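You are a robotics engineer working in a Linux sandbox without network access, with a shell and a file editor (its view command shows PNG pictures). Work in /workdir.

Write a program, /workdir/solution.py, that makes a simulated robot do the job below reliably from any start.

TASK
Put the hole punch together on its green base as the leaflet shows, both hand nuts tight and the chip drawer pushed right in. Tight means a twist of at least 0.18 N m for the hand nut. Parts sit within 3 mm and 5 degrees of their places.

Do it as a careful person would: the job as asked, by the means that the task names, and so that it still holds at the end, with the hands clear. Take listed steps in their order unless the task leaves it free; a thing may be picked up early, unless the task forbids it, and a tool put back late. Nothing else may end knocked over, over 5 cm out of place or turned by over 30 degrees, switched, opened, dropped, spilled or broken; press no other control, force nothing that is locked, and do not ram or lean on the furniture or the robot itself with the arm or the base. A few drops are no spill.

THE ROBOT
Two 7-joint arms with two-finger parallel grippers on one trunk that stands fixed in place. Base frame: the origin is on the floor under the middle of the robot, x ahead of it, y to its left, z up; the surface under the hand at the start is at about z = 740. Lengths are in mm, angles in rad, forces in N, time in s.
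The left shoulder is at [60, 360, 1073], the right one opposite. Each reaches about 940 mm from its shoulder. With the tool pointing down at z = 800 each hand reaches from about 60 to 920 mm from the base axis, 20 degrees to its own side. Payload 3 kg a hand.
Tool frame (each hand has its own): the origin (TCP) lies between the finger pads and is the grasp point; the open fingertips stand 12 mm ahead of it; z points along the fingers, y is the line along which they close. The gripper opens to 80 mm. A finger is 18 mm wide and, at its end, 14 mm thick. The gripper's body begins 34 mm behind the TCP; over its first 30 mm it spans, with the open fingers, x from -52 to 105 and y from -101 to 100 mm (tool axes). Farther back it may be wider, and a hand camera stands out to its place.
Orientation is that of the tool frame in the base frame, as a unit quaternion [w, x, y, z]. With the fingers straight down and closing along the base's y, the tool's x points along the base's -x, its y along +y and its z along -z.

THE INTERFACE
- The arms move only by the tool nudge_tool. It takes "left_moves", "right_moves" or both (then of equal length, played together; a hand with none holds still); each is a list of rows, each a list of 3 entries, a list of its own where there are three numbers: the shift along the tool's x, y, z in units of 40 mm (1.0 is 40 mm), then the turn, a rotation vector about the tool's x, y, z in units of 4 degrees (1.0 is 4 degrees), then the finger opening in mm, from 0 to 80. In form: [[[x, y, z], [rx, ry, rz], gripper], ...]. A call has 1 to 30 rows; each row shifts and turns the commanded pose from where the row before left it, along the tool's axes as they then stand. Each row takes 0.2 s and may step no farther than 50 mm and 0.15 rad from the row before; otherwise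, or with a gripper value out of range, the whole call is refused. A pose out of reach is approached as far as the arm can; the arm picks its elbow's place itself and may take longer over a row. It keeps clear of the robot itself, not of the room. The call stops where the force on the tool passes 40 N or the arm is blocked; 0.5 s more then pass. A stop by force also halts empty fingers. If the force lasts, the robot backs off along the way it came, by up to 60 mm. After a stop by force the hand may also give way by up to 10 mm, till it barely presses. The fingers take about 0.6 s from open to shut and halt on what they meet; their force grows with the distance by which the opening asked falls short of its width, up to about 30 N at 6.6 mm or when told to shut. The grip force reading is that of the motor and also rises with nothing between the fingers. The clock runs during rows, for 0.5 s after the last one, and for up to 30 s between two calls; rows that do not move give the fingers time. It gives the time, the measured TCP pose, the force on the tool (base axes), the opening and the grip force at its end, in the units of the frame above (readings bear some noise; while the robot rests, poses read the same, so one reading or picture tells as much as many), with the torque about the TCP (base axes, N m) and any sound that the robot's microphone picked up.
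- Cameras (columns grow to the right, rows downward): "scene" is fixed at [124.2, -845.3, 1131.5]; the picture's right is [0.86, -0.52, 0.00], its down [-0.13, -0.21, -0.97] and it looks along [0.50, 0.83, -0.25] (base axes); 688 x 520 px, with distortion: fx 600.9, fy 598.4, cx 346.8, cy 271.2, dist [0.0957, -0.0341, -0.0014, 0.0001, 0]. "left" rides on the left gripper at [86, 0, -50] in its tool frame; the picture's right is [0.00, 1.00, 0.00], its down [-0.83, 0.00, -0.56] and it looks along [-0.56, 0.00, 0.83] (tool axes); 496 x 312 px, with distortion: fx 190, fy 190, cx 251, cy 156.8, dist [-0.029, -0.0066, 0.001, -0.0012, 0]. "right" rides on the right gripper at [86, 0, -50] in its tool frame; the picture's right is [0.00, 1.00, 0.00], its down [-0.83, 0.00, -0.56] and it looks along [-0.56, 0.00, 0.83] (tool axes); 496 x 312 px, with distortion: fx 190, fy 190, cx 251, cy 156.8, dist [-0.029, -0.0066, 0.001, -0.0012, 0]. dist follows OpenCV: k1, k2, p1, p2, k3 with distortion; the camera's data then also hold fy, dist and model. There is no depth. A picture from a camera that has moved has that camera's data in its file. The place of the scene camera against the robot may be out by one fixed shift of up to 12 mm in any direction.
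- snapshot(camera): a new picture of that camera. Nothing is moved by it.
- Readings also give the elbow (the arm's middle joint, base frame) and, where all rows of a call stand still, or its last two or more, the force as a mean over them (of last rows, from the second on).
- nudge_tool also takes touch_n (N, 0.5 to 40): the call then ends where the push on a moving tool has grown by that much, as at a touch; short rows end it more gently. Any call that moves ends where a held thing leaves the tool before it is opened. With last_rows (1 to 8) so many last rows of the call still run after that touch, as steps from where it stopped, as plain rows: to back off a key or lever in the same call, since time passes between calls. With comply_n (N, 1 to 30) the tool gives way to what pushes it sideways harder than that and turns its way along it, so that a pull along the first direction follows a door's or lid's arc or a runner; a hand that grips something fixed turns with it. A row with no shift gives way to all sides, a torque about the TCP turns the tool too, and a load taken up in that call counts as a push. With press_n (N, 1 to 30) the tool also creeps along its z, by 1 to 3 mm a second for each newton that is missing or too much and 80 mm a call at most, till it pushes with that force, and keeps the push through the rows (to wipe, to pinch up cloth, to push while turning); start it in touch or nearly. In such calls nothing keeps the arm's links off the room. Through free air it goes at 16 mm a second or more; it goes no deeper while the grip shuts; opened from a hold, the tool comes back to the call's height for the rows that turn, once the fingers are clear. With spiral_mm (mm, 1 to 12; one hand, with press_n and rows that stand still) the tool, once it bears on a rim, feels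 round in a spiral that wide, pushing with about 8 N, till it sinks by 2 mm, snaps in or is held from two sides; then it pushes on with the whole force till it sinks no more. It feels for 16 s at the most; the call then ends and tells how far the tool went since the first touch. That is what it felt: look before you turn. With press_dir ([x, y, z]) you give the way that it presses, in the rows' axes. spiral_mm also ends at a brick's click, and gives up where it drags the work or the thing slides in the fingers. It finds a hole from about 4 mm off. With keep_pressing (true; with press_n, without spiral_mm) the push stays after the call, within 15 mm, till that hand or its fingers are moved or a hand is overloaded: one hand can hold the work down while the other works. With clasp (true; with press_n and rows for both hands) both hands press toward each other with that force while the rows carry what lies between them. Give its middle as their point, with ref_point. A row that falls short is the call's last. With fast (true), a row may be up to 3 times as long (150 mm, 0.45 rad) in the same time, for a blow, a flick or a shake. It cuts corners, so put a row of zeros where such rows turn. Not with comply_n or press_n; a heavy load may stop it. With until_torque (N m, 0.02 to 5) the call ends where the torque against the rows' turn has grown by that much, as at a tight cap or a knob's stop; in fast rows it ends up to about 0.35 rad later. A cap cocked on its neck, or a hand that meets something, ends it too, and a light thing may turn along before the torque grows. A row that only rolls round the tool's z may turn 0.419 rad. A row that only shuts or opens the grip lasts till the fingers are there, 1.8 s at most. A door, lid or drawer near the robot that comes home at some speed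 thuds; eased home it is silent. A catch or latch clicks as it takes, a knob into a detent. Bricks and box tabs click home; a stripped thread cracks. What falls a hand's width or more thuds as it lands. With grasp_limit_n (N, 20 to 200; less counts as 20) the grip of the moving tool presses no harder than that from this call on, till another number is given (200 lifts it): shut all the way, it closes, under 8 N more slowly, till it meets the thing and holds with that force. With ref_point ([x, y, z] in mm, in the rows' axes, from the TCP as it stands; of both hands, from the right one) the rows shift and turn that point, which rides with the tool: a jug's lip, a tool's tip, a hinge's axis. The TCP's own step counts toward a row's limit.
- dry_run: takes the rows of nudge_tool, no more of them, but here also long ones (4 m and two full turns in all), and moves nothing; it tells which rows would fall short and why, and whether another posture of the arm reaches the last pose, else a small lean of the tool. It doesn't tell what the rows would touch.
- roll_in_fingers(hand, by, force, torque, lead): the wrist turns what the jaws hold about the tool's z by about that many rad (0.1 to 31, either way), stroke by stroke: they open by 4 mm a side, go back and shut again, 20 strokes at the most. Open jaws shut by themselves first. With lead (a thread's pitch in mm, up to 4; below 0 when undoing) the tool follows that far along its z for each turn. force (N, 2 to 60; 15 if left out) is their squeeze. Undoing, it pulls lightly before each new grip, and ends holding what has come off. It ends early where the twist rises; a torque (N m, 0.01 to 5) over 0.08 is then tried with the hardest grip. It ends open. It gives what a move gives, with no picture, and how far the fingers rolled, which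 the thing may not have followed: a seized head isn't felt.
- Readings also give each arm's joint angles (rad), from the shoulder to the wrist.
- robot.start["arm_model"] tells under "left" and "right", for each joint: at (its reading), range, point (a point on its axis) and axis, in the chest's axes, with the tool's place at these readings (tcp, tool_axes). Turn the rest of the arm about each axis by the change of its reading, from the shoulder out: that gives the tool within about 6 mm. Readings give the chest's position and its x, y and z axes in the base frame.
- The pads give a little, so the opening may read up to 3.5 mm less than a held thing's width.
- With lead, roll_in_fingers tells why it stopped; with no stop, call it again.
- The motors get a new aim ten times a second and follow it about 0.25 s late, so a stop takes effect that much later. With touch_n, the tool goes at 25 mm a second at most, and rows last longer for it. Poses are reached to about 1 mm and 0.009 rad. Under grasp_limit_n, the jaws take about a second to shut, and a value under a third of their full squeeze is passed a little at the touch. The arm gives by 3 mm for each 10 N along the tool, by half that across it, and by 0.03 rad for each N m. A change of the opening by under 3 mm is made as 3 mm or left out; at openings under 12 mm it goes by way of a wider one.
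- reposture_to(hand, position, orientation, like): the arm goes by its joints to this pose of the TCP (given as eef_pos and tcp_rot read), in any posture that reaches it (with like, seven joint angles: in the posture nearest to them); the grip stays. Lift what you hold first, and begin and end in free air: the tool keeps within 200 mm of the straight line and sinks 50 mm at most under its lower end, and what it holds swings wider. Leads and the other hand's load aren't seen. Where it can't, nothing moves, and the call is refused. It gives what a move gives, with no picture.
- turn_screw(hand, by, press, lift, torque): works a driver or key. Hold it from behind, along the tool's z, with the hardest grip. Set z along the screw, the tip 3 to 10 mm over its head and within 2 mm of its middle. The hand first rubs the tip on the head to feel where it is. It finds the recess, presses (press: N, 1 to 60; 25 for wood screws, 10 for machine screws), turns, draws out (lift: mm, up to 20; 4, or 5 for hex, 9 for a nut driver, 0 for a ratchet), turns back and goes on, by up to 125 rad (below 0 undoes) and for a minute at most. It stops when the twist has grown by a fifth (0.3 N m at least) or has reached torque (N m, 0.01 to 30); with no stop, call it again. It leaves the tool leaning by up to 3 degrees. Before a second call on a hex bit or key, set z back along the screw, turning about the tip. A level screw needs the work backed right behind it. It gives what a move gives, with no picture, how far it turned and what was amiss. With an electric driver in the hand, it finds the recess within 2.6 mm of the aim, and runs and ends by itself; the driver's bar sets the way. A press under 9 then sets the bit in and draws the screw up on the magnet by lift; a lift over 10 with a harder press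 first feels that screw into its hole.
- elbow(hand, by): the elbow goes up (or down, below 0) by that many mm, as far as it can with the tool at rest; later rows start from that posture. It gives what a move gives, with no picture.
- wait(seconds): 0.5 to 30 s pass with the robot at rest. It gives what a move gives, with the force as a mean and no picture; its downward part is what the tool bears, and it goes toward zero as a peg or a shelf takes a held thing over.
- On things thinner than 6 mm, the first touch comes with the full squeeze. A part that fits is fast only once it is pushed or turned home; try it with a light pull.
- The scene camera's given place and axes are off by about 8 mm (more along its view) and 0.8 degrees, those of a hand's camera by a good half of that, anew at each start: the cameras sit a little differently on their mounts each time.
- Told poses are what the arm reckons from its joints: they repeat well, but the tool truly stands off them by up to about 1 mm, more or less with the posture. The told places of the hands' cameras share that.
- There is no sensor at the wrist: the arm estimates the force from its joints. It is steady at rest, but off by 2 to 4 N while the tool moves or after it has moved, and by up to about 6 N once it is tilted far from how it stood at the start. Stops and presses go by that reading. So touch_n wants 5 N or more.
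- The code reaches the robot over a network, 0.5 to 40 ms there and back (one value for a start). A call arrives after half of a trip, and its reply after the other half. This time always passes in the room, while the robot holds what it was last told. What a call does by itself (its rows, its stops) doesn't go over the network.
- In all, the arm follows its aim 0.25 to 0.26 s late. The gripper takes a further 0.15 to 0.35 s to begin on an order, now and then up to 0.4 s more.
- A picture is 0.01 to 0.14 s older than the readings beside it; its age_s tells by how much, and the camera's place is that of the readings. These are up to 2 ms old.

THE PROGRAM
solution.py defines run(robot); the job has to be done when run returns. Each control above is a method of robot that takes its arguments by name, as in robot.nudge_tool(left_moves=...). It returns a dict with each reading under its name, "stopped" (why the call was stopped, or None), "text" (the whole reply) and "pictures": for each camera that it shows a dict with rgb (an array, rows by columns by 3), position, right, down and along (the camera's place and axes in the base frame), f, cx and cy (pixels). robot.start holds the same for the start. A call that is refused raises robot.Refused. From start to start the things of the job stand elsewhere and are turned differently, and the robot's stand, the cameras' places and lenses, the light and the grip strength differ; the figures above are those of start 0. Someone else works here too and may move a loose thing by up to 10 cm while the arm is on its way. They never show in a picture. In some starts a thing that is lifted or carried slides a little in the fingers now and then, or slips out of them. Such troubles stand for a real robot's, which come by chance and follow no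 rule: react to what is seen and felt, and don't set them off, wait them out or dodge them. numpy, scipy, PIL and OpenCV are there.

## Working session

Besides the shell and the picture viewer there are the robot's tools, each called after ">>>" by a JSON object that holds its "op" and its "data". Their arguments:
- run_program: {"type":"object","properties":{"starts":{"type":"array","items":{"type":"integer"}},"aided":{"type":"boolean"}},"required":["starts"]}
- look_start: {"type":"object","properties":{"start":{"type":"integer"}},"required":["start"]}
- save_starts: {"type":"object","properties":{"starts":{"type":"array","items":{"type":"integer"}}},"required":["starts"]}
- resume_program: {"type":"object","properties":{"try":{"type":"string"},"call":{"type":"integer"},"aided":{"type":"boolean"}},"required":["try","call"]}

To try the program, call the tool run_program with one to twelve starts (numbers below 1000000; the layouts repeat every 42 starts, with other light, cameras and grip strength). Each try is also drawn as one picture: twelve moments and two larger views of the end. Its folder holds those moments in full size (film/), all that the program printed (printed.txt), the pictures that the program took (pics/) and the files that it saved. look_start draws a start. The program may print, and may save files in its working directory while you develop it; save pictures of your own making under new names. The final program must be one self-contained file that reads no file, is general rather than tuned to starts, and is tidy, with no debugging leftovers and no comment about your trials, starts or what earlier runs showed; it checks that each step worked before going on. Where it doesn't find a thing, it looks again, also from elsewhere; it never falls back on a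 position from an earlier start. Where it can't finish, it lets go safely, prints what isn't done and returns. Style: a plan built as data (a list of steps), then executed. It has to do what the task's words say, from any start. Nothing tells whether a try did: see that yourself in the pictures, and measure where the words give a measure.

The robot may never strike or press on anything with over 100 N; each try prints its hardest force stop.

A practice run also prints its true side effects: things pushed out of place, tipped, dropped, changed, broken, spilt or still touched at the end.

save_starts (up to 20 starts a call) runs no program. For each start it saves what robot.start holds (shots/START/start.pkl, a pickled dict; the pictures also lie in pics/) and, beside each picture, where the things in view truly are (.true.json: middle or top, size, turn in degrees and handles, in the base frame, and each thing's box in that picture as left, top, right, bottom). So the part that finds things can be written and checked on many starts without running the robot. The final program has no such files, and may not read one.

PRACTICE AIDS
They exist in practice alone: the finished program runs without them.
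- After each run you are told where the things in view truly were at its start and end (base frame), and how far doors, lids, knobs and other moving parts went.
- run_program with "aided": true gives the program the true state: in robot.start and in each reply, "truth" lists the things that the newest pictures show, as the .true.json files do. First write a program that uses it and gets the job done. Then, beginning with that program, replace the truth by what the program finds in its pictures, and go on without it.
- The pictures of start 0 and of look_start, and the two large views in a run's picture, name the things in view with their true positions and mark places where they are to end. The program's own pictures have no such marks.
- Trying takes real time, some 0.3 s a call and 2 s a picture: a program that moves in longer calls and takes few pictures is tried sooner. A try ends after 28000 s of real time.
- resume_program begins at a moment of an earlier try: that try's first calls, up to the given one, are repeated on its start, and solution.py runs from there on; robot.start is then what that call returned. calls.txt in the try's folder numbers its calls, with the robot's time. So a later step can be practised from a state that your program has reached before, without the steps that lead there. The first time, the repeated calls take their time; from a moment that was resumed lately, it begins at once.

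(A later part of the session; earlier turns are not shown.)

```bash
cd /workdir && cat src/20_arm.py src/30_camera.py src/35_hand.py
```

```text
# ---------------------------------------------------------------- arms

class Kinematics:
    """Forward and inverse kinematics of one arm, for many postures at once."""

    def __init__(self, model, chest):
        self.rest = np.array(model["at"])
        self.low, self.high = np.array(model["range"]).T
        self.points = apply(chest, model["point"])
        self.axes = unit(np.array(model["axis"]) @ chest[:3, :3].T)
        self.skews = np.array([np.cross(np.eye(3), axis) for axis in self.axes])
        self.tool = chest @ pose_of(model["tcp"], model["tool_axes"])
        self.shoulder = self.points[0]

    def forward(self, joints):
        """The tool's poses, and a point on and the direction of each joint's axis."""
        angles = (joints - self.rest)[..., None, None]
        turns = np.eye(3) + np.sin(angles) * self.skews + (1 - np.cos(angles)) * (self.skews @ self.skews)
        links = np.tile(np.eye(4), (len(joints), 7, 1, 1))
        links[..., :3, :3] = turns
        links[..., :3, 3] = self.points - (turns @ self.points[..., None])[..., 0]
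        for i in range(1, 7):
            links[:, i] = links[:, i - 1] @ links[:, i]
        rotations = links[..., :3, :3]
        points = (rotations @ self.points[..., None])[..., 0] + links[..., :3, 3]
        return links[:, 6] @ self.tool, points, (rotations @ self.axes[..., None])[..., 0]

    def converge(self, targets, joints, steps, upright=0.0):
        """Damped least squares; 'upright' draws the elbow into the arm's vertical plane."""
        for step in range(steps + 1):
            tools, points, axes = self.forward(joints)
            offset = (targets[:, :3, 3] - tools[:, :3, 3]) / 400
            twist = np.radians(turn_vector(targets[:, :3, :3] @ tools[:, :3, :3].transpose(0, 2, 1)))
            error = np.c_[offset, twist]
            if step == steps:
                break
            jacobian = np.concatenate([np.cross(axes, tools[:, None, :3, 3] - points) / 400, axes], axis=2)
            solver = jacobian @ np.linalg.inv(jacobian.transpose(0, 2, 1) @ jacobian + 4e-4 * np.eye(6))
            change = (solver @ error[..., None])[..., 0]
            if upright and step < steps - 6:
                pull = -upright * joints * [0, 0, 1, 0, 0.5, 0, 0]
                change += pull - (solver @ (pull[:, None] @ jacobian).transpose(0, 2, 1))[..., 0]
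            change /= np.maximum(1, np.abs(change).max(axis=1, keepdims=True) / 0.4)
            joints = np.clip(joints + change, self.low, self.high)
        return joints, np.linalg.norm(error, axis=1) < 0.003

    def postures(self, targets):
        """Elbow-up postures for these poses, and how much room each leaves at the joints."""
        seeds = np.tile(self.rest, (len(targets), 1))
        sweep = [bearing(t[:3, 3] - self.shoulder) - bearing(self.tool[:3, 3] - self.shoulder) for t in targets]
        roll = [heading(t) - heading(self.tool) - s for t, s in zip(targets, sweep)]
        seeds[:, 0] += np.radians(sweep) * np.sign(self.axes[0, 2])
        seeds[:, 6] += np.radians(roll) * np.sign(self.axes[6, 2])
        middle = (self.low[6] + self.high[6]) / 2
        seeds[:, 6] = middle + np.radians(wrapped(np.degrees(seeds[:, 6] - middle)))
        joints, reached = self.converge(targets, np.clip(seeds, self.low, self.high), 24, upright=0.3)
        return joints, np.where(reached, self.room(joints), -1.0)

    def room(self, joints):
        """The least angle in rad to a joint's end or to the stretched elbow."""
        ends = np.minimum(joints - self.low, self.high - joints).min(axis=1)
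        return np.minimum(ends, joints[:, 3] - 0.55)

    def track(self, joints, path):
        """The postures that the arm passes along a path, or None where it would fall short."""
        passed = [np.array([joints])]
        for pose in path:
            joints, reached = self.converge(pose[None], passed[-1], 4)
            if not reached[0]:
                return None
            passed.append(joints)
        return np.concatenate(passed[1:])


def pose_of(position, axes):
    pose = shift(*position)
    pose[:3, :3] = Rotation.from_matrix(np.transpose(axes)).as_matrix()
    return pose


def heading(tool):
    """The tool's turn about the vertical, counted from DOWN, with its lean taken out."""
    return bearing((swing(tool[:3, 2], -Z) @ tool)[:3, 0] * -1)


def interpolate(start, end, stride, winding=0):
    """Poses on the straight way from start to end; winding adds whole turns about the vertical."""
    leans = [turn_vector(swing(-Z, pose[:3, 2])) for pose in (start, end)]
    roll = wrapped(heading(end) - heading(start)) + 360 * winding
    turning = np.hypot(roll, np.linalg.norm(leans[1] - leans[0]))
    count = int(max(1, np.ceil(distance(start, end) / stride), np.ceil(turning / 7.0)))
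    return [placed(spin(leans[0] + t * (leans[1] - leans[0])) @ spin(Z, heading(start) + t * roll) @ DOWN,
                   start[:3, 3] + t * (end[:3, 3] - start[:3, 3])) for t in np.arange(1, count + 1) / count]


# ---------------------------------------------------------------- pictures

CAMERA = pose_of([86, 0, -50], [[0, 1, 0], [-0.8264, 0, -0.5631], [-0.5631, 0, 0.8264]])

# Colours as ranges of the logarithms of red / green, blue / green and brightness, against the table's.
COLOURS = {
    "table": [(-0.04, 0.045), (-0.06, 0.048), (-1.0, 0.5)],
    "green": [(-0.5, -0.15), (-0.08, 0.14), (-2, 0.4)],
    "steel": [(-0.14, 0.05), (0.048, 0.23), (-0.85, 1)],
    "slate": [(-0.14, 0.01), (0.07, 0.25), (-1.5, -0.15)],
    "black": [(-0.13, 0.06), (0.02, 0.23), (-3, -0.5)],
    "red": [(0.28, 1.5), (-0.03, 0.24), (-2, 0.5)],
    "blue": [(-0.6, -0.07), (0.27, 0.9), (-2, 0.5)],
    "yellow": [(-0.08, 0.25), (-1.5, -0.245), (-2, 1)],
    "wood": [(0.075, 0.28), (-0.245, -0.03), (-1.4, 0.4)],
}


def likeness(tint, colour):
    """From 0 to 1: how well each tint goes with a colour."""
    low, high = np.array(COLOURS[colour], np.float32).T
    within = np.minimum(tint - low, high - tint) / np.float32([0.04, 0.04, 0.3])
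    return np.clip(0.5 + np.minimum(np.minimum(within[..., 0], within[..., 1]), within[..., 2]), 0, 1)


def tints(rgb):
    logs = np.log(rgb.astype(np.float32) + 6)
    return np.stack([logs[..., 0] - logs[..., 1], logs[..., 2] - logs[..., 1], logs.mean(axis=-1)], axis=-1)


def commonest(values, widths):
    """The densest spot of a cloud of values."""
    middle = np.median(values, axis=0)
    for scale in (5, 3, 2, 1, 1, 1):
        weights = np.exp(-0.5 * (((values - middle) / (scale * np.array(widths))) ** 2).sum(axis=1)) + 1e-12
        middle = weights @ values / weights.sum()
    return middle


def sample(image, pixels):
    """The image's values at pixels given as rows by columns by 2."""
    return cv2.remap(image, pixels.astype(np.float32), None, cv2.INTER_LINEAR, borderMode=cv2.BORDER_REPLICATE)


class View:
    """One picture of a hand camera, with the pose of the tool that took it."""

    def __init__(self, picture, hand):
        self.hand, self.width = hand, hand.width
        self.rgb = cv2.GaussianBlur(picture["rgb"].astype(np.float32), None, 0.6)
        self.told = pose_of(picture["position"], [picture[k] for k in ("right", "down", "along")]) @ inverse(CAMERA)
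        self.lens = np.array([[picture["f"], 0, picture["cx"] - 0.5],
                              [0, picture.get("fy", picture["f"]), picture["cy"] - 0.5], [0, 0, 1]])
        self.distortion = np.array(picture["dist"], float)
        self.maps = {}

    @property
    def tool(self):
        return self.hand.offset @ self.told

    @property
    def camera(self):
        return self.tool @ self.hand.mount

    def pixels(self, local):
        """The pixels of points in the camera's frame."""
        x, y = local[..., 0], local[..., 1]
        depth = np.maximum(local[..., 2], np.hypot(x, y) / 2)
        x, y = x / depth, y / depth
        k1, k2, p1, p2 = self.distortion[:4].tolist()
        (fx, _, cx), (_, fy, cy) = self.lens[:2].tolist()
        r2 = x * x + y * y
        radial = 1 + k1 * r2 + k2 * r2 * r2
        return np.stack([cx + fx * (x * radial + 2 * p1 * x * y + p2 * (r2 + 2 * x * x)),
                         cy + fy * (y * radial + 2 * p2 * x * y + p1 * (r2 + 2 * y * y))], axis=-1)

    def project(self, points):
        return self.pixels(apply(inverse(self.camera), points))

    def rays(self, pixels):
        flat = cv2.undistortPoints(np.reshape(pixels, (-1, 1, 2)).astype(float), self.lens, self.distortion)[:, 0]
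        return unit(np.c_[flat, np.ones(len(flat))] @ self.camera[:3, :3].T)

    def at_height(self, pixels, height):
        rays, eye = self.rays(pixels), self.camera[:3, 3]
        return eye + rays * ((height - eye[2]) / np.minimum(rays[:, 2], -1e-3))[:, None]

    def tints(self):
        """Each pixel's tint against that of the table around it."""
        if "tints" not in self.maps:
            tint = (tints(self.rgb) - self.hand.table_tint).astype(np.float32)
            coarse = np.ascontiguousarray(tint[2::4, 2::4])
            bare = likeness(coarse, "table")[..., None] ** 2 * self.open_pixels()[2::4, 2::4, None]
            around = cv2.GaussianBlur(np.dstack([coarse * bare, bare]), None, 8)
            self.maps["tints"] = tint - cv2.resize(around[..., :3] / (around[..., 3:] + 0.08), tint.shape[1::-1])
        return self.maps["tints"]

    def likeness(self, colour):
        if colour not in self.maps:
            self.maps[colour] = likeness(self.tints(), colour)
        return self.maps[colour]

    def shades(self):
        """Brightness, two colour differences and the likeness to steel: edges are looked for in these."""
        if "shades" not in self.maps:
            red, blue, light = self.hand.table_tint
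            balanced = self.rgb / np.exp(light + np.array([red, 0, blue]) - (red + blue) / 3)
            mixed = balanced @ [[0.33, 1.5, 0], [0.33, -1.5, -1.5], [0.33, 0, 1.5]]
            steel = 0.25 * cv2.GaussianBlur(self.likeness("steel"), None, 0.7)
            self.maps["shades"] = np.dstack([mixed, steel]).astype(np.float32)
        return self.maps["shades"]

    def open_pixels(self):
        """1 where the picture shows the room, 0 at its border and on the gripper."""
        if "open" not in self.maps:
            to_camera = inverse(self.hand.mount)
            mask = np.zeros(self.rgb.shape[:2], np.float32)
            mask[2:min(len(mask) - 2, int(self.pixels(apply(to_camera, [19, 70, -34]))[1])), 2:-2] = 1
            for side, sections in itertools.product((-1, 1), itertools.pairwise(FINGER_SECTIONS)):
                corners = [(x, side * (self.width / 2 + y), z) for z, depth, *ys in sections for x in (-depth, depth) for y in ys]
                outline = cv2.convexHull(self.pixels(apply(to_camera, corners)).astype(np.float32))
                cv2.fillConvexPoly(mask, np.round(outline).astype(np.int32), 0)
            self.maps["open"] = cv2.erode(mask, np.ones((3, 3)))
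        return self.maps["open"]

    def shows(self, pixels):
        return sample(self.open_pixels(), pixels.reshape(len(pixels), -1, 2)).reshape(pixels.shape[:-1]) > 0.5


# z, half the depth, and from where to where a finger stands out beyond half the opening
FINGER_SECTIONS = [(11.2, 9, 0.5, 14), (-5.5, 9, 0.5, 16), (-23, 11, 9, 27), (-38, 11, 0, 27)]


# ---------------------------------------------------------------- hands

class Hand:
    """One arm with its gripper and camera."""

    def __init__(self, robot, side):
        start = robot.start
        self.robot, self.side = robot, side
        self.arm = Kinematics(start["arm_model"][side], pose_of(start["chest position"], start["chest axes"]))
        self.mount, self.offset = CAMERA, np.eye(4)
        self.opening = 80.0
        self.read(start)
        self.learn_table([View(start["pictures"][side], self)])

    def learn_table(self, views):
        upper = np.concatenate([tints(view.rgb[:200:4, ::4]).reshape(-1, 3) for view in views])
        self.table_tint = commonest(upper, [0.02, 0.02, 0.3])

    def read(self, reply):
        w, x, y, z = reply[self.side + "_tcp_rot"]
        self.pose = self.offset @ pose_of(reply[self.side + "_eef_pos"], Rotation.from_quat([x, y, z, w]).as_matrix().T)
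        self.joints = np.array(reply[self.side + "_joint angles"])
        self.width = reply[self.side + "_width"]
        self.force = np.array(reply[self.side + "_wrist_force"])
        self.torque = np.array(reply[self.side + "_ft_torque"])
        self.stopped = reply["stopped"]

    def follow(self, path, openings=None, **options):
        """Runs through these poses, one row each; tells whether nothing stopped the hand."""
        steps = [inverse(a) @ b for a, b in zip([self.pose, *path], path)]
        rows = [[(step[:3, 3] / 40).round(5).tolist(), (turn_vector(step) / 4).round(5).tolist(), float(opening)]
                for step, opening in zip(steps, openings or itertools.repeat(self.opening))]
        for first in range(0, len(rows), 30):
            self.read(self.robot.nudge_tool(**{self.side + "_moves": rows[first:first + 30]}, **options))
            if self.stopped:
                return False
        return True

    def slide(self, target, stride=40.0, **options):
        return self.follow(interpolate(self.pose, target, stride), **options)

    def ease(self, target):
        """A small correction, made by way of a little hop because the joints stick."""
        self.follow([shift(z=4) @ target, target, target])

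    def rise(self, height):
        return self.slide(shift(z=height) @ self.pose, 15)

    def grip(self, opening):
        self.opening = opening
        self.follow([self.pose])

    def reposture(self, target, joints):
        x, y, z, w = Rotation.from_matrix(target[:3, :3]).as_quat()
        try:
            self.read(self.robot.reposture_to(hand=self.side, position=target[:3, 3].tolist(),
                                              orientation=[w, x, y, z], like=joints.tolist()))
        except self.robot.Refused:
            return False
        return not self.stopped

    def look(self):
        view = View(self.robot.snapshot(camera=self.side)["pictures"][self.side], self)
        self.pose = view.tool
        return view
```

```bash
cd /workdir && cat src/70_motion.py src/80_job.py
```

```text
# ---------------------------------------------------------------- getting about and looking

# Places of the camera: to the right of the base, behind it and above the table; then yaw and lean.
SURVEY = {
    "right": [(20, -200, 220, 0, 20), (0, -100, 170, 0, -15), (100, 0, 190, 80, 5), (20, 110, 220, 170, 22),
              (300, 30, 230, 90, 15), (250, -200, 220, 0, 20), (430, -170, 250, 0, 20), (330, 60, 240, -60, 10)],
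    "left": [(-20, -200, 220, 0, 20), (0, -100, 170, 0, -15), (-100, 0, 190, -80, 5), (-20, 110, 220, -170, 22),
             (-300, 30, 230, -90, 15), (-250, -200, 230, 0, 15), (-200, 0, 240, 60, 10)],
}
AROUND = [(0, -90, 210, 0, -5), (90, 20, 200, 80, 0), (-90, 20, 200, -80, 0)]
LEAST_SUPPORT = 0.11


class Scout(Bench):
    """Moves the hands about the table and keeps track of what is on it."""

    def drawn_in(self, hand, pose):
        """A pose high up and well within reach, in the same direction from the shoulder."""
        out = (pose[:3, 3] - hand.arm.shoulder) * [1, 1, 0]
        return placed(pose, hand.arm.shoulder * [1, 1, 0] + unit(out) * 480 + Z * max(1000, pose[2, 3]))

    def glide(self, hand, target, joints, points, relief):
        """Goes over everything to the target if the arm gets there in about that posture; else gives None."""
        for winding in (0, 1, -1):
            path = arch(hand.pose, target, points, relief, winding)
            passed = hand.arm.track(hand.joints, path)
            if passed is not None and (joints is None or np.abs(passed[-1] - joints).max() < 0.7) \
                    and relief.room(forearms(hand.arm, passed)).min() > 0:
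                return hand.follow(path)
        return None

    def travel(self, hand, target, joints=None, load=None):
        """Takes a hand, and the thing that it holds, to the target; tells whether it got there."""
        for other in self.hands:
            if other is not hand:
                self.park(other)
        return self.go(hand, target, joints, load)

    def go(self, hand, target, joints=None, load=None):
        points = np.concatenate([BODY, fingers(hand.width), fingers(max(hand.opening, hand.width)),
                                 *([apply(load.pose, load.kind.points)] if load else [])])
        relief = Relief(self.things)
        joints = hand.arm.postures(target[None])[0][0] if joints is None else joints
        arrived = self.glide(hand, target, joints, points, relief)
        if arrived is None:
            note("reposture", hand.side, hand.joints, joints)  #D
            if self.glide(hand, self.drawn_in(hand, hand.pose), None, points, relief) is None:
                hand.rise(max(10, 950 - hand.pose[2, 3]))
            halfway = self.drawn_in(hand, target)
            way_in = hand.arm.track(joints, interpolate(target, halfway, 35))
            hand.reposture(halfway, joints if way_in is None else way_in[-1])
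            arrived = not hand.stopped and self.glide(hand, target, None, points, relief)
        if not arrived or distance(hand.pose, target) > 3: note("travel", arrived, hand.stopped, hand.pose[:3, 3], target[:3, 3])  #D
        return bool(arrived) and distance(hand.pose, target) < 8

    def park(self, hand):
        parked = shift(380, np.sign(hand.arm.shoulder[1]) * 480, 1080) @ DOWN
        if distance(hand.pose, parked) > 40:
            self.go(hand, parked)

    def look_from(self, hand, centre, places):
        """Pictures from places around a point of the table, as near to them as the arm gets."""
        views, relief, hand.opening = [], Relief(self.things), 80.0
        for right, back, height, yaw, lean in places:
            tool = shift(centre[0] + back, centre[1] - right, TABLE + height) @ spin(Z, yaw) @ spin(Y, lean) @ DOWN
            tool = tool @ shift(*-CAMERA[:3, 3])
            inward = unit((hand.arm.shoulder - tool[:3, 3]) * [1, 1, 0])
            tools = np.array([shift(*inward * way) @ tool for way in range(0, 300, 15)])
            tools[:, 2, 3] += (relief.shortfall(spread_over(tools, np.r_[BODY, fingers(80)]))[:, -1] + 15).clip(0)
            joints, slack = hand.arm.postures(tools)
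            usable = np.flatnonzero((slack > 0.12) & (relief.room(forearms(hand.arm, joints)) == len(MARGINS)))
            if len(usable) and self.travel(hand, tools[usable[0]], joints[usable[0]]):
                views.append(hand.look())
        return views

    def look_all_over(self, centre):
        return [view for hand in reversed(self.hands) for view in self.look_from(hand, centre, SURVEY[hand.side])]

    def whole_table(self):
        return Area(self.base.pose[:3, 3] - [330, 570, 0], self.base.pose[:3, 3] + [300, 560, 0])

    def find_base(self, views):
        """The base, as well as cameras that aren't calibrated yet can tell, with its slot toward the robot."""
        guessed = guesses(BASE, views, Area((350, -450), (950, 450)), [], 3)
        found = [confirm(guess, views, [], (8, 8, 0, 0, 0, 5)) for guess in guessed]
        if not found:
            return None
        pose = max(found, key=lambda base: base.support).pose
        return Thing(BASE, pose if pose[0, 1] > 0 else pose @ spin(Z, 180))

    def survey(self, _step):
        views = [hand.look() for hand in self.hands]
        for _ in range(3):
            guess = self.find_base(views)
            centre = guess.middle if guess else np.array([620, 0, TABLE])
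            views = self.look_all_over(centre)
            for hand in self.hands:
                hand.learn_table([view for view in views if view.hand is hand])
            guess = self.find_base(views)
            if guess and np.linalg.norm((guess.middle - centre)[:2]) < 40:
                self.base = calibrate(guess, views)
                note("base", self.base.pose[:3, 3], bearing(self.base.pose[:3, 0]), self.base.support)  #D
                if self.base.support > 0.2:
                    self.things = [self.base]
                    return self.take_stock(views, self.whole_table(), first=True)
        raise Unfinished("the green base was not found")

    def refit(self, thing, views, others, spread=(2, 2, 0.7, 2, 2, 4)):
        """The thing where the views show it now, or None if it is no longer about there."""
        seen = confirm(thing, views, others, spread)
        note("  refit", thing.kind.name, "%.2f" % seen.support, seen.middle, seen.middle - thing.middle, "tilt %.0f" % seen.tilt)  #D
        return seen if seen.support > LEAST_SUPPORT else None

    def replace(self, old, new):
        self.things = self.without(old) + ([new] if new else [])

    def take_stock(self, views, area, first=False):
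        """Checks the loose things that the views show well, and looks in the area for all that are missing."""
        for thing in self.loose():
            blockers = solids_of(neighbours(thing, self.things))
            shares = [visible_points(thing, view, blockers)[1] for view in views
                      if np.linalg.norm(thing.middle - view.camera[:3, 3]) < 330]
            if sum(shares) > 1.2:
                self.replace(thing, self.refit(thing, views, self.without(thing)))
        for kind, count in STOCK.items():
            if first and kind is NUT:
                self.things += find_clutter(views, area, self.things)
            missing = count - sum(thing.kind is kind for thing in self.things)
            found = search(kind, views, area, self.things, missing) if missing > 0 else []
            self.things += [thing for thing in found if thing.support > LEAST_SUPPORT]
            if missing: note("  found", kind.name, missing, *[(t.middle.round(), round(t.support, 2)) for t in found])  #D

    def look_around(self, point):
        hand = min(self.hands, key=lambda hand: np.linalg.norm(hand.arm.shoulder - point))
        note("look_around", point)  #D
        self.take_stock(self.look_from(hand, point, AROUND), Area(point - 170, point + 170))


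# ---------------------------------------------------------------- the work

HOVER = 42.0
TOUCH = 8.0


class Job(Scout):
    """Carries out the steps of the plan."""

    def take(self, thing, way):
        """Grips a thing. Gives it as it sits in the tool's frame, or None if that didn't work."""
        hand, hold, others = way.take.hand, way.hold, self.without(thing)
        hand.opening = way.take.opening
        seen = self.travel(hand, shift(z=HOVER) @ way.take.tool, way.take.joints) and self.refit(way.thing, [hand.look()], others)
        if not seen or np.linalg.norm(seen.middle - thing.middle) > 5:
            return self.look_around(thing.middle)
        seen = squared(seen)
        tool = seen.pose @ hold.tool
        self.replace(thing, seen)
        if distance(tool, way.take.tool) > 1 and not stances([hand], shift(z=0.5) @ tool[None], hold.width, Relief(others)):
            return note("  no longer clear")  #D
            return None
        hand.follow([shift(z=24) @ tool] * 2)
        hand.follow([shift(z=height) @ tool for height in (22, 15, 8, 3, 0, 0)], touch_n=TOUCH)
        note("  at grip", hand.pose[:3, 3] - tool[:3, 3], hand.stopped)  #D
        if distance(hand.pose, tool) < 2.5:
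            before = hand.pose
            hand.grip(0)
            note("  width", hand.width, hand.force)  #D
            if hold.width - 5 < hand.width < hold.width + 4 or hold.use == "lift" and hand.width > 2:
                self.replace(seen, None)
                slip = apply(inverse(tool), before[:3, 3]) * [1, 0, 1]
                return Thing(thing.kind, shift(*-slip) @ inverse(hold.tool))
            hand.grip(way.take.opening)
        hand.rise(HOVER)
        return self.look_around(thing.middle)

    def in_hand(self, hand, load, view):
        """The load as the view shows it between the fingers."""
        now = Thing(load.kind, view.tool @ load.pose)
        seen = fit(now, [view], neighbours(now, self.things), (1.2, 0.3, 0.7, 0.7, 3, 0.7), (8, 5, 3, 2), view.tool @ shift(z=6))
        note("  in hand %.2f" % seen.support, (inverse(view.tool) @ seen.pose)[:3, 3] - load.pose[:3, 3], turn_vector(inverse(view.tool) @ seen.pose @ inverse(load.pose)))  #D
        return Thing(load.kind, inverse(view.tool) @ seen.pose, seen.support) if seen.support > LEAST_SUPPORT else load

    def correction(self, kind, view, point, *blockers):
        """How the part of the punch that the view shows near a point stands off its known place."""
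        known = next(thing for thing in self.things if thing.kind is kind)
        others = neighbours(known, self.things) + list(blockers)
        seen = fit(known, [view], others, (0.8, 0.8, 0.4, 0.1, 0.1, 0.3), (4, 2), shift(*point))
        note("  correction %.2f" % seen.support, apply(seen.pose @ inverse(known.pose), point) - point)  #D
        return seen.pose @ inverse(known.pose) if seen.support > LEAST_SUPPORT else np.eye(4)

    def line_up(self, hand, load, goal, step):
        """Brings the load to the goal by sight. Gives the load as it was last seen."""
        kind = load.kind
        lead = apply(inverse(goal), goal[:3, 3] if goal[2, 2] > 0 else apply(goal, 2 * kind.middle))
        marks = np.array([lead] if kind.round or not kind.holes else [hole.pose[:3, 3] for hole in kind.holes])
        for attempt in range(6):
            view = hand.look()
            if attempt < 2:
                seen = self.in_hand(hand, load, view)
                aim = self.correction(step.on, view, apply(goal, lead), Thing(kind, view.tool @ seen.pose)) @ goal
            now = hand.pose @ seen.pose
            if kind.round:
                aim = placed(swing(now[:3, 2], aim[:3, 2]) @ now, aim[:3, 3])
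            errors = apply(aim, marks) - apply(now, marks)
            note("  off", errors[np.linalg.norm(errors, axis=1).argmax()], "%.1f" % angle_between(now[:3, 2], aim[:3, 2]))  #D
            if np.hypot(*errors.T[:2]).max() < step.play * (1 + attempt / 6) and np.abs(errors[:, 2]).max() < 1 \
                    and angle_between(now[:3, 2], aim[:3, 2]) < 2.5:
                break
            hand.ease(aim @ inverse(seen.pose))
        return seen

    def insert(self, hand, load, way, step):
        """Brings the load into its seat; tells whether it got in."""
        inward = self.base.pose[:3, :3] @ step.way
        short = way.give.tool[2, 3] - (way.goal @ way.hold.tool)[2, 3]
        before = shift(*-inward * (step.mouth + 4)) @ way.goal
        if not self.travel(hand, before @ inverse(load.pose), way.give.joints, load):
            return False
        for _ in range(4):
            load = self.line_up(hand, load, before, step)
            truth(hand, load.kind, hand.pose @ load.pose, way.goal)  #D
            start, depth = hand.pose, step.mouth + 4 - short
            hand.follow([shift(*inward * way_in) @ start for way_in in [2, 4, 6, *np.arange(depth, 6.5, -5)[::-1], depth]],
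                        touch_n=TOUCH)
            gone = (hand.pose[:3, 3] - start[:3, 3]) @ inward
            note("  insert %.1f of %.1f" % (gone, depth), hand.force, hand.stopped)  #D
            if hand.width < 2:
                return False
            if gone > min(depth - 1.5, 12):
                return True
            hand.slide(start, 5)
        return False

    def move(self, thing, way, fits):
        """Takes a thing to its seat or to another place, and sees where it ends."""
        note("MOVE", thing.kind.name, "fit" if fits else way.hold.use, way.take.hand.side, thing.middle, "->", way.goal[:3, 3], "w", way.hold.width, way.take.opening, "cost %.0f %.0f %.0f" % (way.hold.cost, way.take.cost, way.give.cost))  #D
        hand, load = way.take.hand, self.take(thing, way)
        if load is None:
            return
        if way.hold.use == "drag":
            across = (way.goal - way.thing.pose)[:3, 3]
            hand.rise(2)
            hand.slide(shift(*across) @ hand.pose, 8, touch_n=2 * TOUCH)
            done = hand.rise(-2)
        elif fits:
            done = hand.rise(HOVER) and self.insert(hand, load, way, FITTING[thing.kind])
        else:
            done = hand.rise(HOVER) and self.put_down(hand, load, way.give.tool, way.give.joints)
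        if not done and hand.width > 2:
            self.get_rid_of(hand, load)
        elif done:
            self.let_go(hand, load, way.give.opening, way.goal if fits else None)
        else:
            hand.rise(HOVER)
            self.look_around(hand.pose[:3, 3])

    def put_down(self, hand, load, tool, joints):
        arrived = self.travel(hand, shift(z=22) @ tool, joints, load)
        if arrived:
            hand.follow([shift(z=height) @ tool for height in (15, 8, 3, 0, 0)], touch_n=TOUCH)
        return arrived and hand.width > 2

    def get_rid_of(self, hand, load):
        """Puts the load down in a free place, from where it can be taken afresh."""
        relief, hold = Relief(self.things), Hold(inverse(load.pose), hand.width, 0, "lift")
        places = free_places(load.kind, self.base, relief)[:60]
        stance = stances([hand], letting_go(places, load.kind, hold), hold.width, relief).get(hand)
        hand.rise(15)
        if stance:
            self.put_down(hand, load, stance.tool, stance.joints)
        self.let_go(hand, load, hold.width + 14, None)

    def let_go(self, hand, load, opening, seat):
        """Opens, draws back and looks where the load has ended."""
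        left = Thing(load.kind, hand.pose @ load.pose)
        hand.grip(opening)
        hand.slide(shift(z=HOVER) @ hand.pose, 15)
        view = hand.look()
        seen = seat is not None and self.refit(Thing(load.kind, seat), [view], self.things, (1, 1, 2, 1.5, 1.5, 1))
        if seen and np.linalg.norm(seen.middle - apply(seat, load.kind.middle)) < 3:
            self.seated.append(seen if load.kind is GUIDE else Thing(load.kind, seat))
            self.things.append(self.seated[-1])
        elif seen := seen or self.refit(left, [view], self.things, (4, 4, 3, 4, 4, 8)):
            self.things.append(seen)
        else:
            self.look_around(left.middle)
        truth(hand, load.kind, self.things[-1].pose, self.things[-1].pose)  #D

    def fit(self, step):
        for _ in range(6 + 4 * len(step.seats)):
            if not self.free_seats(step):
                return
            if not self.loose(step.kind):
                self.take_stock(self.look_all_over(self.base.middle), self.whole_table())
            choice = self.loose(step.kind) and self.next_move(step)
            if not choice:
                break
            self.move(*choice)
        if self.free_seats(step):
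            note("UNFINISHED", step.words)  #D
            for seat in self.free_seats(step): self.seated.append(Thing(step.kind, seat))  #D
            if step.kind in (SPRING, PIN, BAR): return  #D
            raise Unfinished(f"no {step.kind.name} could be fitted")

    def make_room(self, _step):
        for kind in (NUT, SPRING, PIN, BAR, DRAWER):
            for _ in range(2 * STOCK[kind]):
                choice = next(((part, way) for part in self.loose(kind) if (way := self.early_move(part))), None)
                if choice is None:
                    break
                self.move(*choice, fits=False)

    def tighten(self, step):
        for seat in self.seats(step):
            nut = min((thing for thing in self.seated if thing.kind is NUT), key=lambda nut: distance(nut.pose, seat))
            self.screw_down(seat)
            nut.pose = seat
            nut.__dict__.pop("tops", None)

    def screw_down(self, seat):
        """Turns a nut by quarter turns across the row, where the fingers clear the posts, until it is tight."""
        strokes = np.array([[seat @ shift(z=19) @ spin(Z, middle + side) @ DOWN for side in (45, 0, -45)] for middle in (0, 180)])
        options = []
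        for hand, stroke in itertools.product(self.hands, strokes):
            joints, slack = hand.arm.postures(stroke)
            if np.ptp(joints[:, 6]) < 2:
                options.append((slack.min().clip(max=0.45) - np.linalg.norm(hand.arm.shoulder - seat[:3, 3]) / 2000, hand, stroke, joints))
        _, hand, stroke, joints = max(options, key=lambda option: option[0])
        hand.opening = 42.0
        if not self.travel(hand, shift(z=30) @ stroke[1], joints[1]):
            raise Unfinished("a hand nut is out of reach")
        stroke = self.correction(BASE, hand.look(), seat[:3, 3]) @ stroke
        hand.slide(stroke[1], 8, touch_n=2 * TOUCH)
        stops = 0
        for count in range(36):
            back = wrapped(heading(stroke[0]) - heading(hand.pose))
            turned = [hand.pose @ spin(Z, -back * share) for share in (0, 0.25, 0.5, 0.75, 1)]
            hand.follow(turned + [stroke[0]] * 3, openings=[42] * 7 + [0])
            hand.opening = 0
            free = hand.follow([hand.pose @ spin(Z, 7.5 * row) for row in range(1, 13)], until_torque=0.3)
            angle = wrapped(heading(stroke[0]) - heading(hand.pose))
            note("  stroke", count, "%.0f" % angle, hand.width, hand.force, hand.torque[2], hand.pose[:3, 3] - stroke[0][:3, 3], str(hand.stopped)[:40])  #D
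            stops = 0 if free else stops + 1
            if stops > 1 and angle < 35:
                break
        hand.grip(42)
        hand.slide(stroke[1], 10)
        hand.rise(HOVER)
        truth(hand, NUT, seat, seat)  #D

    def push_home(self, step):
        """Pushes on the end of the drawer's handle with shut fingers."""
        seat = self.seats(step)[0]
        drawer = next(thing for thing in self.seated if thing.kind is DRAWER)
        leaning = [seat @ shift(0, -58, 15) @ spin(X, 10) @ spin(Z, 90) @ DOWN]
        stance = min(stances(self.hands, np.array(leaning), 2, Relief(self.without(drawer))).values(), key=lambda s: s.cost, default=None)
        note("push", stance and stance.cost)  #D
        hand = stance.hand if stance else min(self.hands, key=lambda hand: np.linalg.norm(hand.arm.shoulder - seat[:3, 3]))
        inward, end = seat[:3, 1], leaning[0]
        hand.opening = 0.0
        self.travel(hand, shift(*-inward * 42) @ end)
        hand.slide(shift(*inward * 5) @ end, 4, touch_n=15)
        note("  pushed", apply(inverse(seat), hand.pose[:3, 3]), hand.force, hand.stopped)  #D
        hand.slide(shift(*-inward * 30) @ hand.pose, 15)
        hand.opening = 80.0
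        hand.rise(HOVER)
        self.refit(Thing(DRAWER, seat), [hand.look()], self.without(drawer))
        truth(hand, DRAWER, seat, seat)  #D


def run(robot):
    job = Job([Hand(robot, side) for side in SIDES])
    for number, step in enumerate(PLAN):
        try:
            note("STEP", step.words)  #D
            getattr(job, step.action)(step)
        except Unfinished as trouble:
            print(f"Not done ({trouble}):", "; ".join(step.words for step in PLAN[number:]))
            break
    for hand in job.hands:
        job.park(hand)
```

```bash
cd /workdir && cat src/40_fit.py src/45_find.py src/50_room.py
```

```text
# ---------------------------------------------------------------- fitting shapes to pictures

class Outline:
    """A thing's visible outline in one view, with the edges that the picture has near it."""

    def __init__(self, view, kind, pose, blockers, reach):
        self.view = view
        eye = view.camera[:3, 3]
        points, tangents, first, second = kind.edges.transpose(1, 0, 2)
        toward = unit(apply(inverse(pose), eye) - points)
        facing = [(normals * toward).sum(axis=1) > 0 for normals in (first, second)]
        keep = np.flatnonzero(np.where(kind.rim, facing[1], facing[0] != facing[1]))
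        outward = unit(np.cross(tangents, toward))
        outward *= np.sign((outward * (first + second * ~kind.rim[:, None])).sum(axis=1, keepdims=True))
        pixels = view.project(apply(pose, points))
        keep = keep[view.shows(pixels)[keep]]
        lifted = apply(pose, (points + 0.6 * np.where(kind.rim[:, None], second, outward))[keep])
        keep = keep[~(blockers.crossed(lifted, eye) | Solids([(pose, kind.solids)]).crossed(lifted, eye))]
        self.points, self.anchors, self.kept = points[keep], pixels[keep], keep
        if not len(keep):
            return
        along, across = (view.project(apply(pose, self.points + 0.2 * d[keep])) - self.anchors for d in (tangents, outward))
        along = unit(along)
        self.normals = unit(across - along * (across * along).sum(axis=1, keepdims=True))
        self.find_edges(along, kind.edge_colours[keep], reach)

    def find_edges(self, along, colours, reach):
        """Along each normal: where the picture has edges, and how much each looks like the thing's own."""
        steps = np.arange(-reach - 2, reach + 2.1, 0.5)
        lines = self.anchors[:, None] + steps[:, None] * self.normals[:, None]
        shades = sum(sample(self.view.shades(), lines + side * along[:, None]) for side in (-0.8, 0, 0.8)) / 3
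        slope = np.linalg.norm(shades[:, 2:] - shades[:, :-2], axis=2)
        before, peak, after = slope[:, 2:-4], slope[:, 3:-3], slope[:, 4:-2]
        self.offsets = steps[4:-4] + 0.25 * np.clip((before - after) / (before - 2 * peak + after - 1e-9), -1, 1)
        contrast = peak / (shades[:, 4:-4, 0] + 0.3)
        own = np.zeros(lines.shape[:2])
        for colour in set(colours):
            own[colours == colour] = sample(self.view.likeness(colour), lines[colours == colour])
        inside, outside = np.maximum(own[:, :-8], own[:, 1:-7]), own[:, 8:]
        self.strengths = ((peak > before) & (peak >= after)) * contrast ** 2 / (contrast ** 2 + 0.05 ** 2)
        self.strengths *= (0.1 + 0.9 * inside) * (1 - 0.6 * outside) * self.view.shows(lines[:, 4:-4])

    def shifts(self, in_camera):
        """How far each outline point moves along its normal with the thing at another pose."""
        return ((self.view.pixels(apply(in_camera, self.points)) - self.anchors) * self.normals).sum(axis=1)

    def pull(self, shifts, blur):
        """The way from each outline point to the edges near it, and the trust in it."""
        gaps = self.offsets - shifts[:, None]
        weights = self.strengths * np.exp(-0.5 * (gaps / blur) ** 2)
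        sharpened = weights ** 2
        return (sharpened * gaps).sum(axis=1) / (sharpened.sum(axis=1) + 1e-9), weights.max(axis=1)


def nudged(pose, change, about=(0, 0, 0)):
    """The pose shifted by change[:3] and turned by change[3:] about one of its own points."""
    centre = apply(pose, about)
    return shift(*(centre + change[:3])) @ spin(change[3:6]) @ shift(*-centre) @ pose


def settle(trace, spread, reaches):
    """The values that lay outlines best on their edges, and the share of the outlines that lies on edges.

    trace(values, reach) gives pairs of an outline and a function that tells, for any values,
    the pose of its thing in its camera. The values stay within about their spread.
    """
    spread = np.array(spread, float)
    values, probes = np.zeros(len(spread)), 0.01 * np.eye(len(spread))[spread > 0]
    for reach in reaches:
        traced = [(outline, pose) for outline, pose in trace(values, reach) if len(outline.points)]
        if not traced:
            return values, 0.0
        slopes = np.concatenate([np.transpose([outline.shifts(pose(values + probe)) - outline.shifts(pose(values))
                                               for probe in probes]) for outline, pose in traced]) / 0.01
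        for blur in np.geomspace(reach / 2, max(0.6, reach / 6), 5):
            gaps, trust = np.hstack([outline.pull(outline.shifts(pose(values)), blur) for outline, pose in traced])
            weighted, stiffness = slopes.T * trust / blur ** 2, spread[spread > 0] ** -2
            values[spread > 0] += np.linalg.solve(weighted @ slopes + np.diag(stiffness),
                                                  weighted @ gaps - stiffness * values[spread > 0])
    return values, trust.mean()


def fit(thing, views, others, spread, reaches=(6, 3, 2), frame=None):
    """The thing moved to where the views show it; the spread counts in a frame, or else about its middle."""
    blockers = solids_of(others)
    frame = shift(*thing.middle) if frame is None else frame

    def pose(values):
        return frame @ nudged(np.eye(4), values) @ inverse(frame) @ thing.pose

    def trace(values, reach):
        return [(Outline(view, thing.kind, pose(values), blockers, reach),
                 lambda v, back=inverse(view.camera): back @ pose(v)) for view in views]

    values, support = settle(trace, spread, reaches)
    return Thing(thing.kind, pose(values), support)


def calibrate(base, views):
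    """Finds the base, each camera's place on its gripper and each arm's offset, all at once.

    The base ties the views together; the finger pads, fully open, tie the camera to the tool.
    """
    hands = list(dict.fromkeys(view.hand for view in views))
    nothing = solids_of([])
    pad_views = []
    for hand in hands:
        own = [view for view in views if view.hand is hand]
        pad_views.append(copy.copy(own[0]))
        pad_views[-1].rgb = np.mean([view.rgb for view in own], axis=0)
        pad_views[-1].maps = {"open": np.ones(own[0].rgb.shape[:2], np.float32)}

    def mounting(values, hand):
        change = values[6 + 9 * hands.index(hand):][:9]
        return shift(*change[6:]), CAMERA @ nudged(np.eye(4), change)

    def base_in_camera(values, view):
        offset, mount = mounting(values, view.hand)
        return inverse(offset @ view.told @ mount) @ nudged(base.pose, values)

    def adopt(values):
        for hand in hands:
            hand.offset, hand.mount = mounting(values, hand)
        for view in views:
            view.maps.pop("open", None)

    def trace(values, reach):
        adopt(values)
        traced = [(Outline(view, BASE, nudged(base.pose, values), nothing, reach),
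                   lambda v, view=view: base_in_camera(v, view)) for view in views]
        return traced + [(Outline(view, PADS, view.tool, nothing, reach),
                          lambda v, view=view: inverse(mounting(v, view.hand)[1])) for view in pad_views if reach < 10]

    spread = [20, 20, 0, 0, 0, 10] + [5, 5, 10, 0.7, 0.7, 0.7, 0.5, 0.5, 0.5] * len(hands)
    values, support = settle(trace, spread, (16, 10, 6, 6, 3, 2))
    adopt(values)
    return Thing(BASE, nudged(base.pose, values), support)


# ---------------------------------------------------------------- finding things

class Area:
    """A level grid over a part of the table; rows run along x, columns along y."""

    def __init__(self, low, high, step=2.0):
        self.low, self.high, self.step = np.array(low[:2], float), np.array(high[:2], float), step
        self.grid = np.mgrid[low[0]:high[0]:step, low[1]:high[1]:step, 0:1][..., 0].transpose(1, 2, 0).copy()

    def level(self, height):
        return self.grid + height * Z

    def cells(self, points):
        return np.round((points[..., :2] - self.low) / self.step).astype(np.int32)

    def cover(self, image, points, value):
        """Paints the convex hull of the points."""
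        cv2.fillConvexPoly(image, cv2.convexHull(np.ascontiguousarray(self.cells(points)[:, ::-1])), value)

    def seen(self, view, colour, height, known):
        """How well each cell at that height goes with the colour in a view, and what the view's word weighs."""
        eye = view.camera[:3, 3]
        local = apply(inverse(view.camera), self.level(height)).astype(np.float32)
        pixels = view.pixels(local)
        weight = sample(view.open_pixels(), pixels)
        for thing in known:
            for solid in thing.kind.solids:
                corners = apply(thing.pose, solid.corners)
                if corners[:, 2].max() > height:
                    corners[:, 2] = corners[:, 2].clip(height, eye[2] - 10)
                    self.cover(weight, eye + (corners - eye) * (eye[2] - height) / (eye[2] - corners[:, 2:]), 0)
        nearness = 200 / np.sqrt(local[..., 0] ** 2 + local[..., 1] ** 2 + local[..., 2] ** 2)
        return sample(view.likeness(colour), pixels), weight * nearness ** 3

    def blend(self, views, colour, height, known):
        shares, weights = np.array([self.seen(view, colour, height, known) for view in views]).transpose(1, 0, 2, 3)
        return (shares * weights).sum(axis=0) / (weights.sum(axis=0) + 0.02)


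def resting(kind, tilt, lift):
    """The pose of a thing that rests with its middle over the origin."""
    pose = spin(X, tilt) @ shift(*-kind.middle)
    return shift(0, 0, TABLE + lift - apply(pose, kind.points)[:, 2].min()) @ pose


def guesses(kind, views, area, known, count):
    """The poses at which the kind's cross-section goes best with the colours seen from above."""
    area = Area(area.low, area.high, 4.0 if kind.radius > 50 else 2.0)
    found, span = [], area.step * np.ceil(kind.radius / area.step + 3)
    around = Area([-span, -span], [span + 1, span + 1], area.step)
    for tilt, lift in itertools.product(kind.lies, kind.lifts):
        rest = resting(kind, tilt, lift)
        height = TABLE + lift + 4 if tilt else min(apply(rest, kind.solids[0].corners)[:, 2].max() - 2, TABLE + lift + 44)
        shares = area.blend(views, kind.colour, height, known)
        yaws = [0] if kind.round and tilt % 180 == 0 else range(0, 360, 6 if kind.radius > 50 else 12)
        best, best_yaw = np.zeros_like(shares), np.zeros_like(shares)
        for yaw in yaws:
            gaps = Solids([(spin(Z, yaw) @ rest, kind.solids)]).gaps(around.level(height).reshape(-1, 3))
            inside, ring = gaps < 0, (gaps > 1) & (gaps < 3 * area.step)
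            stencil = np.float32(inside / inside.sum() - ring / ring.sum()).reshape(around.grid.shape[:2])
            scores = signal.fftconvolve(shares, stencil[::-1, ::-1], "same")
            best_yaw[scores > best] = yaw
            best = np.maximum(best, scores)
        peaks = (best > 0.22) & (best == ndimage.maximum_filter(best, int(kind.radius / area.step) | 1))
        found += [(score, shift(*place) @ spin(Z, yaw) @ rest)
                  for score, place, yaw in zip(best[peaks], area.grid[peaks], best_yaw[peaks])]
    return [Thing(kind, pose) for _, pose in sorted(found, key=lambda guess: -guess[0])[:count]]


def visible_points(thing, view, others):
    """The pixels of those of the thing's inner points that a view shows, and their share of all."""
    points = apply(thing.pose, thing.kind.core)
    pixels = view.project(points)
    shown = view.shows(pixels) & ~others.crossed(points, view.camera[:3, 3])
    return pixels[shown], shown.mean()


def best_views(thing, views, others, count=4):
    blockers = solids_of(others)
    merits = np.array([visible_points(thing, view, blockers)[1] ** 2 / np.linalg.norm(thing.middle - view.camera[:3, 3])
                       for view in views])
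    return [views[i] for i in np.argsort(-merits)[:count] if merits[i] > 0.25 * merits.max()]


def colour_fill(thing, views, others):
    """The share of the thing's place that has its colour; less where it is hardly seen."""
    blockers, filled, weights = solids_of(others), 0.0, 0.2
    for view in views:
        pixels, share = visible_points(thing, view, blockers)
        weight = share * (200 / np.linalg.norm(thing.middle - view.camera[:3, 3])) ** 2
        if share:
            filled += weight * sample(view.likeness(thing.kind.colour), pixels[None]).mean()
            weights += weight
    return filled / weights


def neighbours(thing, things):
    return [other for other in things if other is not thing
            and np.linalg.norm(other.middle - thing.middle) < other.kind.radius + thing.kind.radius + 70]


def confirm(guess, views, known, spread=(4, 4, 2, 4, 4, 5), reaches=(8, 5, 3, 2)):
    """The guess fitted to the best views; its support then tells both edges and colour."""
    others = neighbours(guess, known)
    thing = fit(guess, best_views(guess, views, others), others, spread, reaches)
    thing.support *= colour_fill(thing, views, others) ** 2
    if thing.kind is PIN:
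        paper = solids_of([other for other in others if other.kind.name == "leaflet"])
        thing.support *= 1 - 0.8 * (paper.gaps(apply(thing.pose, PIN.core)) < 9).mean()
    return thing


def clashes(thing, things, share=0.15):
    return (solids_of(neighbours(thing, things)).gaps(apply(thing.pose, thing.kind.core)) < 0).mean() > share


def search(kind, views, area, known, count):
    """Up to so many things of a kind that aren't known yet, the best supported first."""
    found = []
    for guess in guesses(kind, views, area, known, 25 * count if kind is PIN else 3 * count + 5):
        sure = [thing for thing in found if thing.support > 0.25]
        if len(sure) < count and not clashes(guess, known + sure, 0.3) \
                and colour_fill(guess, views, neighbours(guess, known + sure)) > (0.5 if kind is PIN else 0.35):
            tried = found + [confirm(Thing(kind, nudged(guess.pose, np.r_[0, 0, 0, turn], kind.middle)), views, known)
                             for turn in [(0, 0, 0), *kind.lookalikes]]
            found = []
            for thing in sorted(tried, key=lambda t: -t.support):
                if thing.support > 0.05 and not clashes(thing, known + found):
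                    found.append(thing)
    return found[:count]


def find_clutter(views, area, known):
    """Stand-ins for the larger things on the table that are no part of the punch.

    Those that reach the back of the area are taken for leaflets on their stands, the others for loaded trays.
    """
    bare = np.zeros(area.grid.shape[:2], np.float32)
    for view in views:
        share, weight = area.seen(view, "table", TABLE, [])
        bare = np.maximum(bare, cv2.blur(share * (weight > 0.03), (3, 3)))
    for thing in known:
        for solid in thing.kind.solids:
            area.cover(bare, apply(thing.pose, solid.corners), 1)
    covered = ndimage.binary_opening(bare < 0.6, np.ones((11, 11)))
    covered |= ndimage.binary_closing(covered, np.ones((9, 9)))
    labels, count = ndimage.label(covered)
    clutter = []
    for region in (labels == label for label in range(1, count + 1)):
        points = area.grid[region][:, :2]
        if region[-1].any():
            columns = np.flatnonzero(region.any(axis=0))
            front = area.grid[region.argmax(axis=0)[columns], columns]
            nearest = front[front[:, 0] <= np.percentile(front[:, 0], 60), :2]
            line = cv2.fitLine(np.float32(nearest), cv2.DIST_L1, 0, 0.01, 0.01)[:, 0]
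            pose = shift(*line[2:], TABLE) @ spin(Z, bearing(line) % 180 - 180)
            local = apply(inverse(pose), front)
            ends = local[np.abs(local[:, 1]) < 20, 0]
            sides = ends.min() - 4, ends.max() + 4
            sheet, lip = box(sides, (0, 340), (-100, 5), "steel"), box(sides, (-3, 30), (0, 16), "steel")
            sheet.pose = spin(X, 55) @ sheet.pose
            clutter.append(Thing(Kind("leaflet", [sheet, lip], pitch=30), pose))
        elif len(points) * area.step ** 2 > 1500:
            middle, size, yaw = cv2.minAreaRect(np.float32(points))
            tiers = [box(*np.outer(np.maximum(np.array(size) - inset, 10), [-0.5, 0.5]), (0, height), "wood")
                     for inset, height in ((6, 8), (44, 33))]
            clutter.append(Thing(Kind("tray", tiers, pitch=30), shift(*middle, TABLE) @ spin(Z, yaw)))
    return clutter


# ---------------------------------------------------------------- room to move

def skin(solids, pitch):
    """Points on the faces of these solids."""
    points = np.concatenate([solid.filling(pitch) for solid in solids])
    return points[Solids([(np.eye(4), solids)]).gaps(points) > -0.1]


BODY = skin([box((-21, 21), (-103, 103), (-47, -33)), box((-33, 33), (-103, 103), (-110, -47)),
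             box((-54, -28), (-20, 20), (-83, -45)), box((77, 113), (-20, 20), (-86, -45)),
             box((30, 95), (-12, 12), (-135, -72)), rod(0, 0, 100, (-170, -110))], 7)
FINGER = skin([box((-9.5, 9.5), (0, 15.5), (-4, 12)), box((-10, 10), (0, 21), (-13, -4)),
               box((-11, 11), (0, 27), (-36, -13))], 2.5)
BALL = unit(skin([box((-1, 1), (-1, 1), (-1, 1))], 0.6))


def fingers(opening):
    finger = FINGER + Y * opening / 2
    return np.concatenate([finger, finger * [1, -1, 1]])


def spread_over(poses, points):
    return points @ poses[:, :3, :3].transpose(0, 2, 1) + poses[:, None, :3, 3]


def forearms(arm, joints):
    """Points on the wrist and the forearm, for each posture."""
    points = arm.forward(joints)[1]
    elbow, wrist = points[:, None, 3], points[:, None, 5]
    return np.concatenate([wrist + share * (elbow - wrist) + radius * BALL
                           for share, radius in ((0, 80), (0.2, 75), (0.45, 60), (0.7, 60))], axis=1)


class Relief:
    """The height of what stands on the table, widened by each of the margins."""
    LOW, SIZE = np.array([200, -800]), np.array([1000, 1600])

    def __init__(self, things):
        self.tops = np.full((*self.SIZE, len(MARGINS)), TABLE, np.float32)
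        for thing in things:
            corner, tops = thing.tops
            low, high = np.maximum(corner - self.LOW, 0), np.minimum(corner - self.LOW + tops.shape[:2], self.SIZE)
            if (high > low).all():
                window = self.tops[low[0]:high[0], low[1]:high[1]]
                skip = low - corner + self.LOW
                np.maximum(window, tops[skip[0]:, skip[1]:][:len(window), :window.shape[1]], out=window)

    def shortfall(self, points):
        """For each set of points and each margin: how far the set would have to rise to be clear."""
        cells = (points[..., :2] - self.LOW + 0.5).astype(int).clip(0, self.SIZE - 1)
        return (self.tops[cells[..., 0], cells[..., 1]] - points[..., 2:].astype(np.float32)).max(axis=-2)

    def room(self, points):
        """For each set of points: how many of the margins it keeps."""
        return (self.shortfall(points) < 0).sum(axis=-1)

    def clearings(self, points):
        """For each set of points: its least level distance from anything that stands on the table."""
        free = ndimage.distance_transform_edt(self.tops[::4, ::4, 1] <= TABLE) * 4
        cells = ((points[..., :2] - self.LOW) / 4 + 0.5).astype(int).clip(0, np.array(free.shape) - 1)
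        return free[cells[..., 0], cells[..., 1]].min(axis=-1)


def arch(start, end, points, relief, winding=0):
    """A path from start to end that takes the tool's points over everything in between."""
    line = np.array([start, *interpolate(start, end, 35, winding)])
    level = (line[:, 2, 3] + relief.shortfall(spread_over(line, points))[:, -1]).max() + 12
    line[:, 2, 3] = line[:, 2, 3].clip(level)
    return [*interpolate(start, line[0], 35), *line, line[-1], *interpolate(line[-1], end, 25), end]
```

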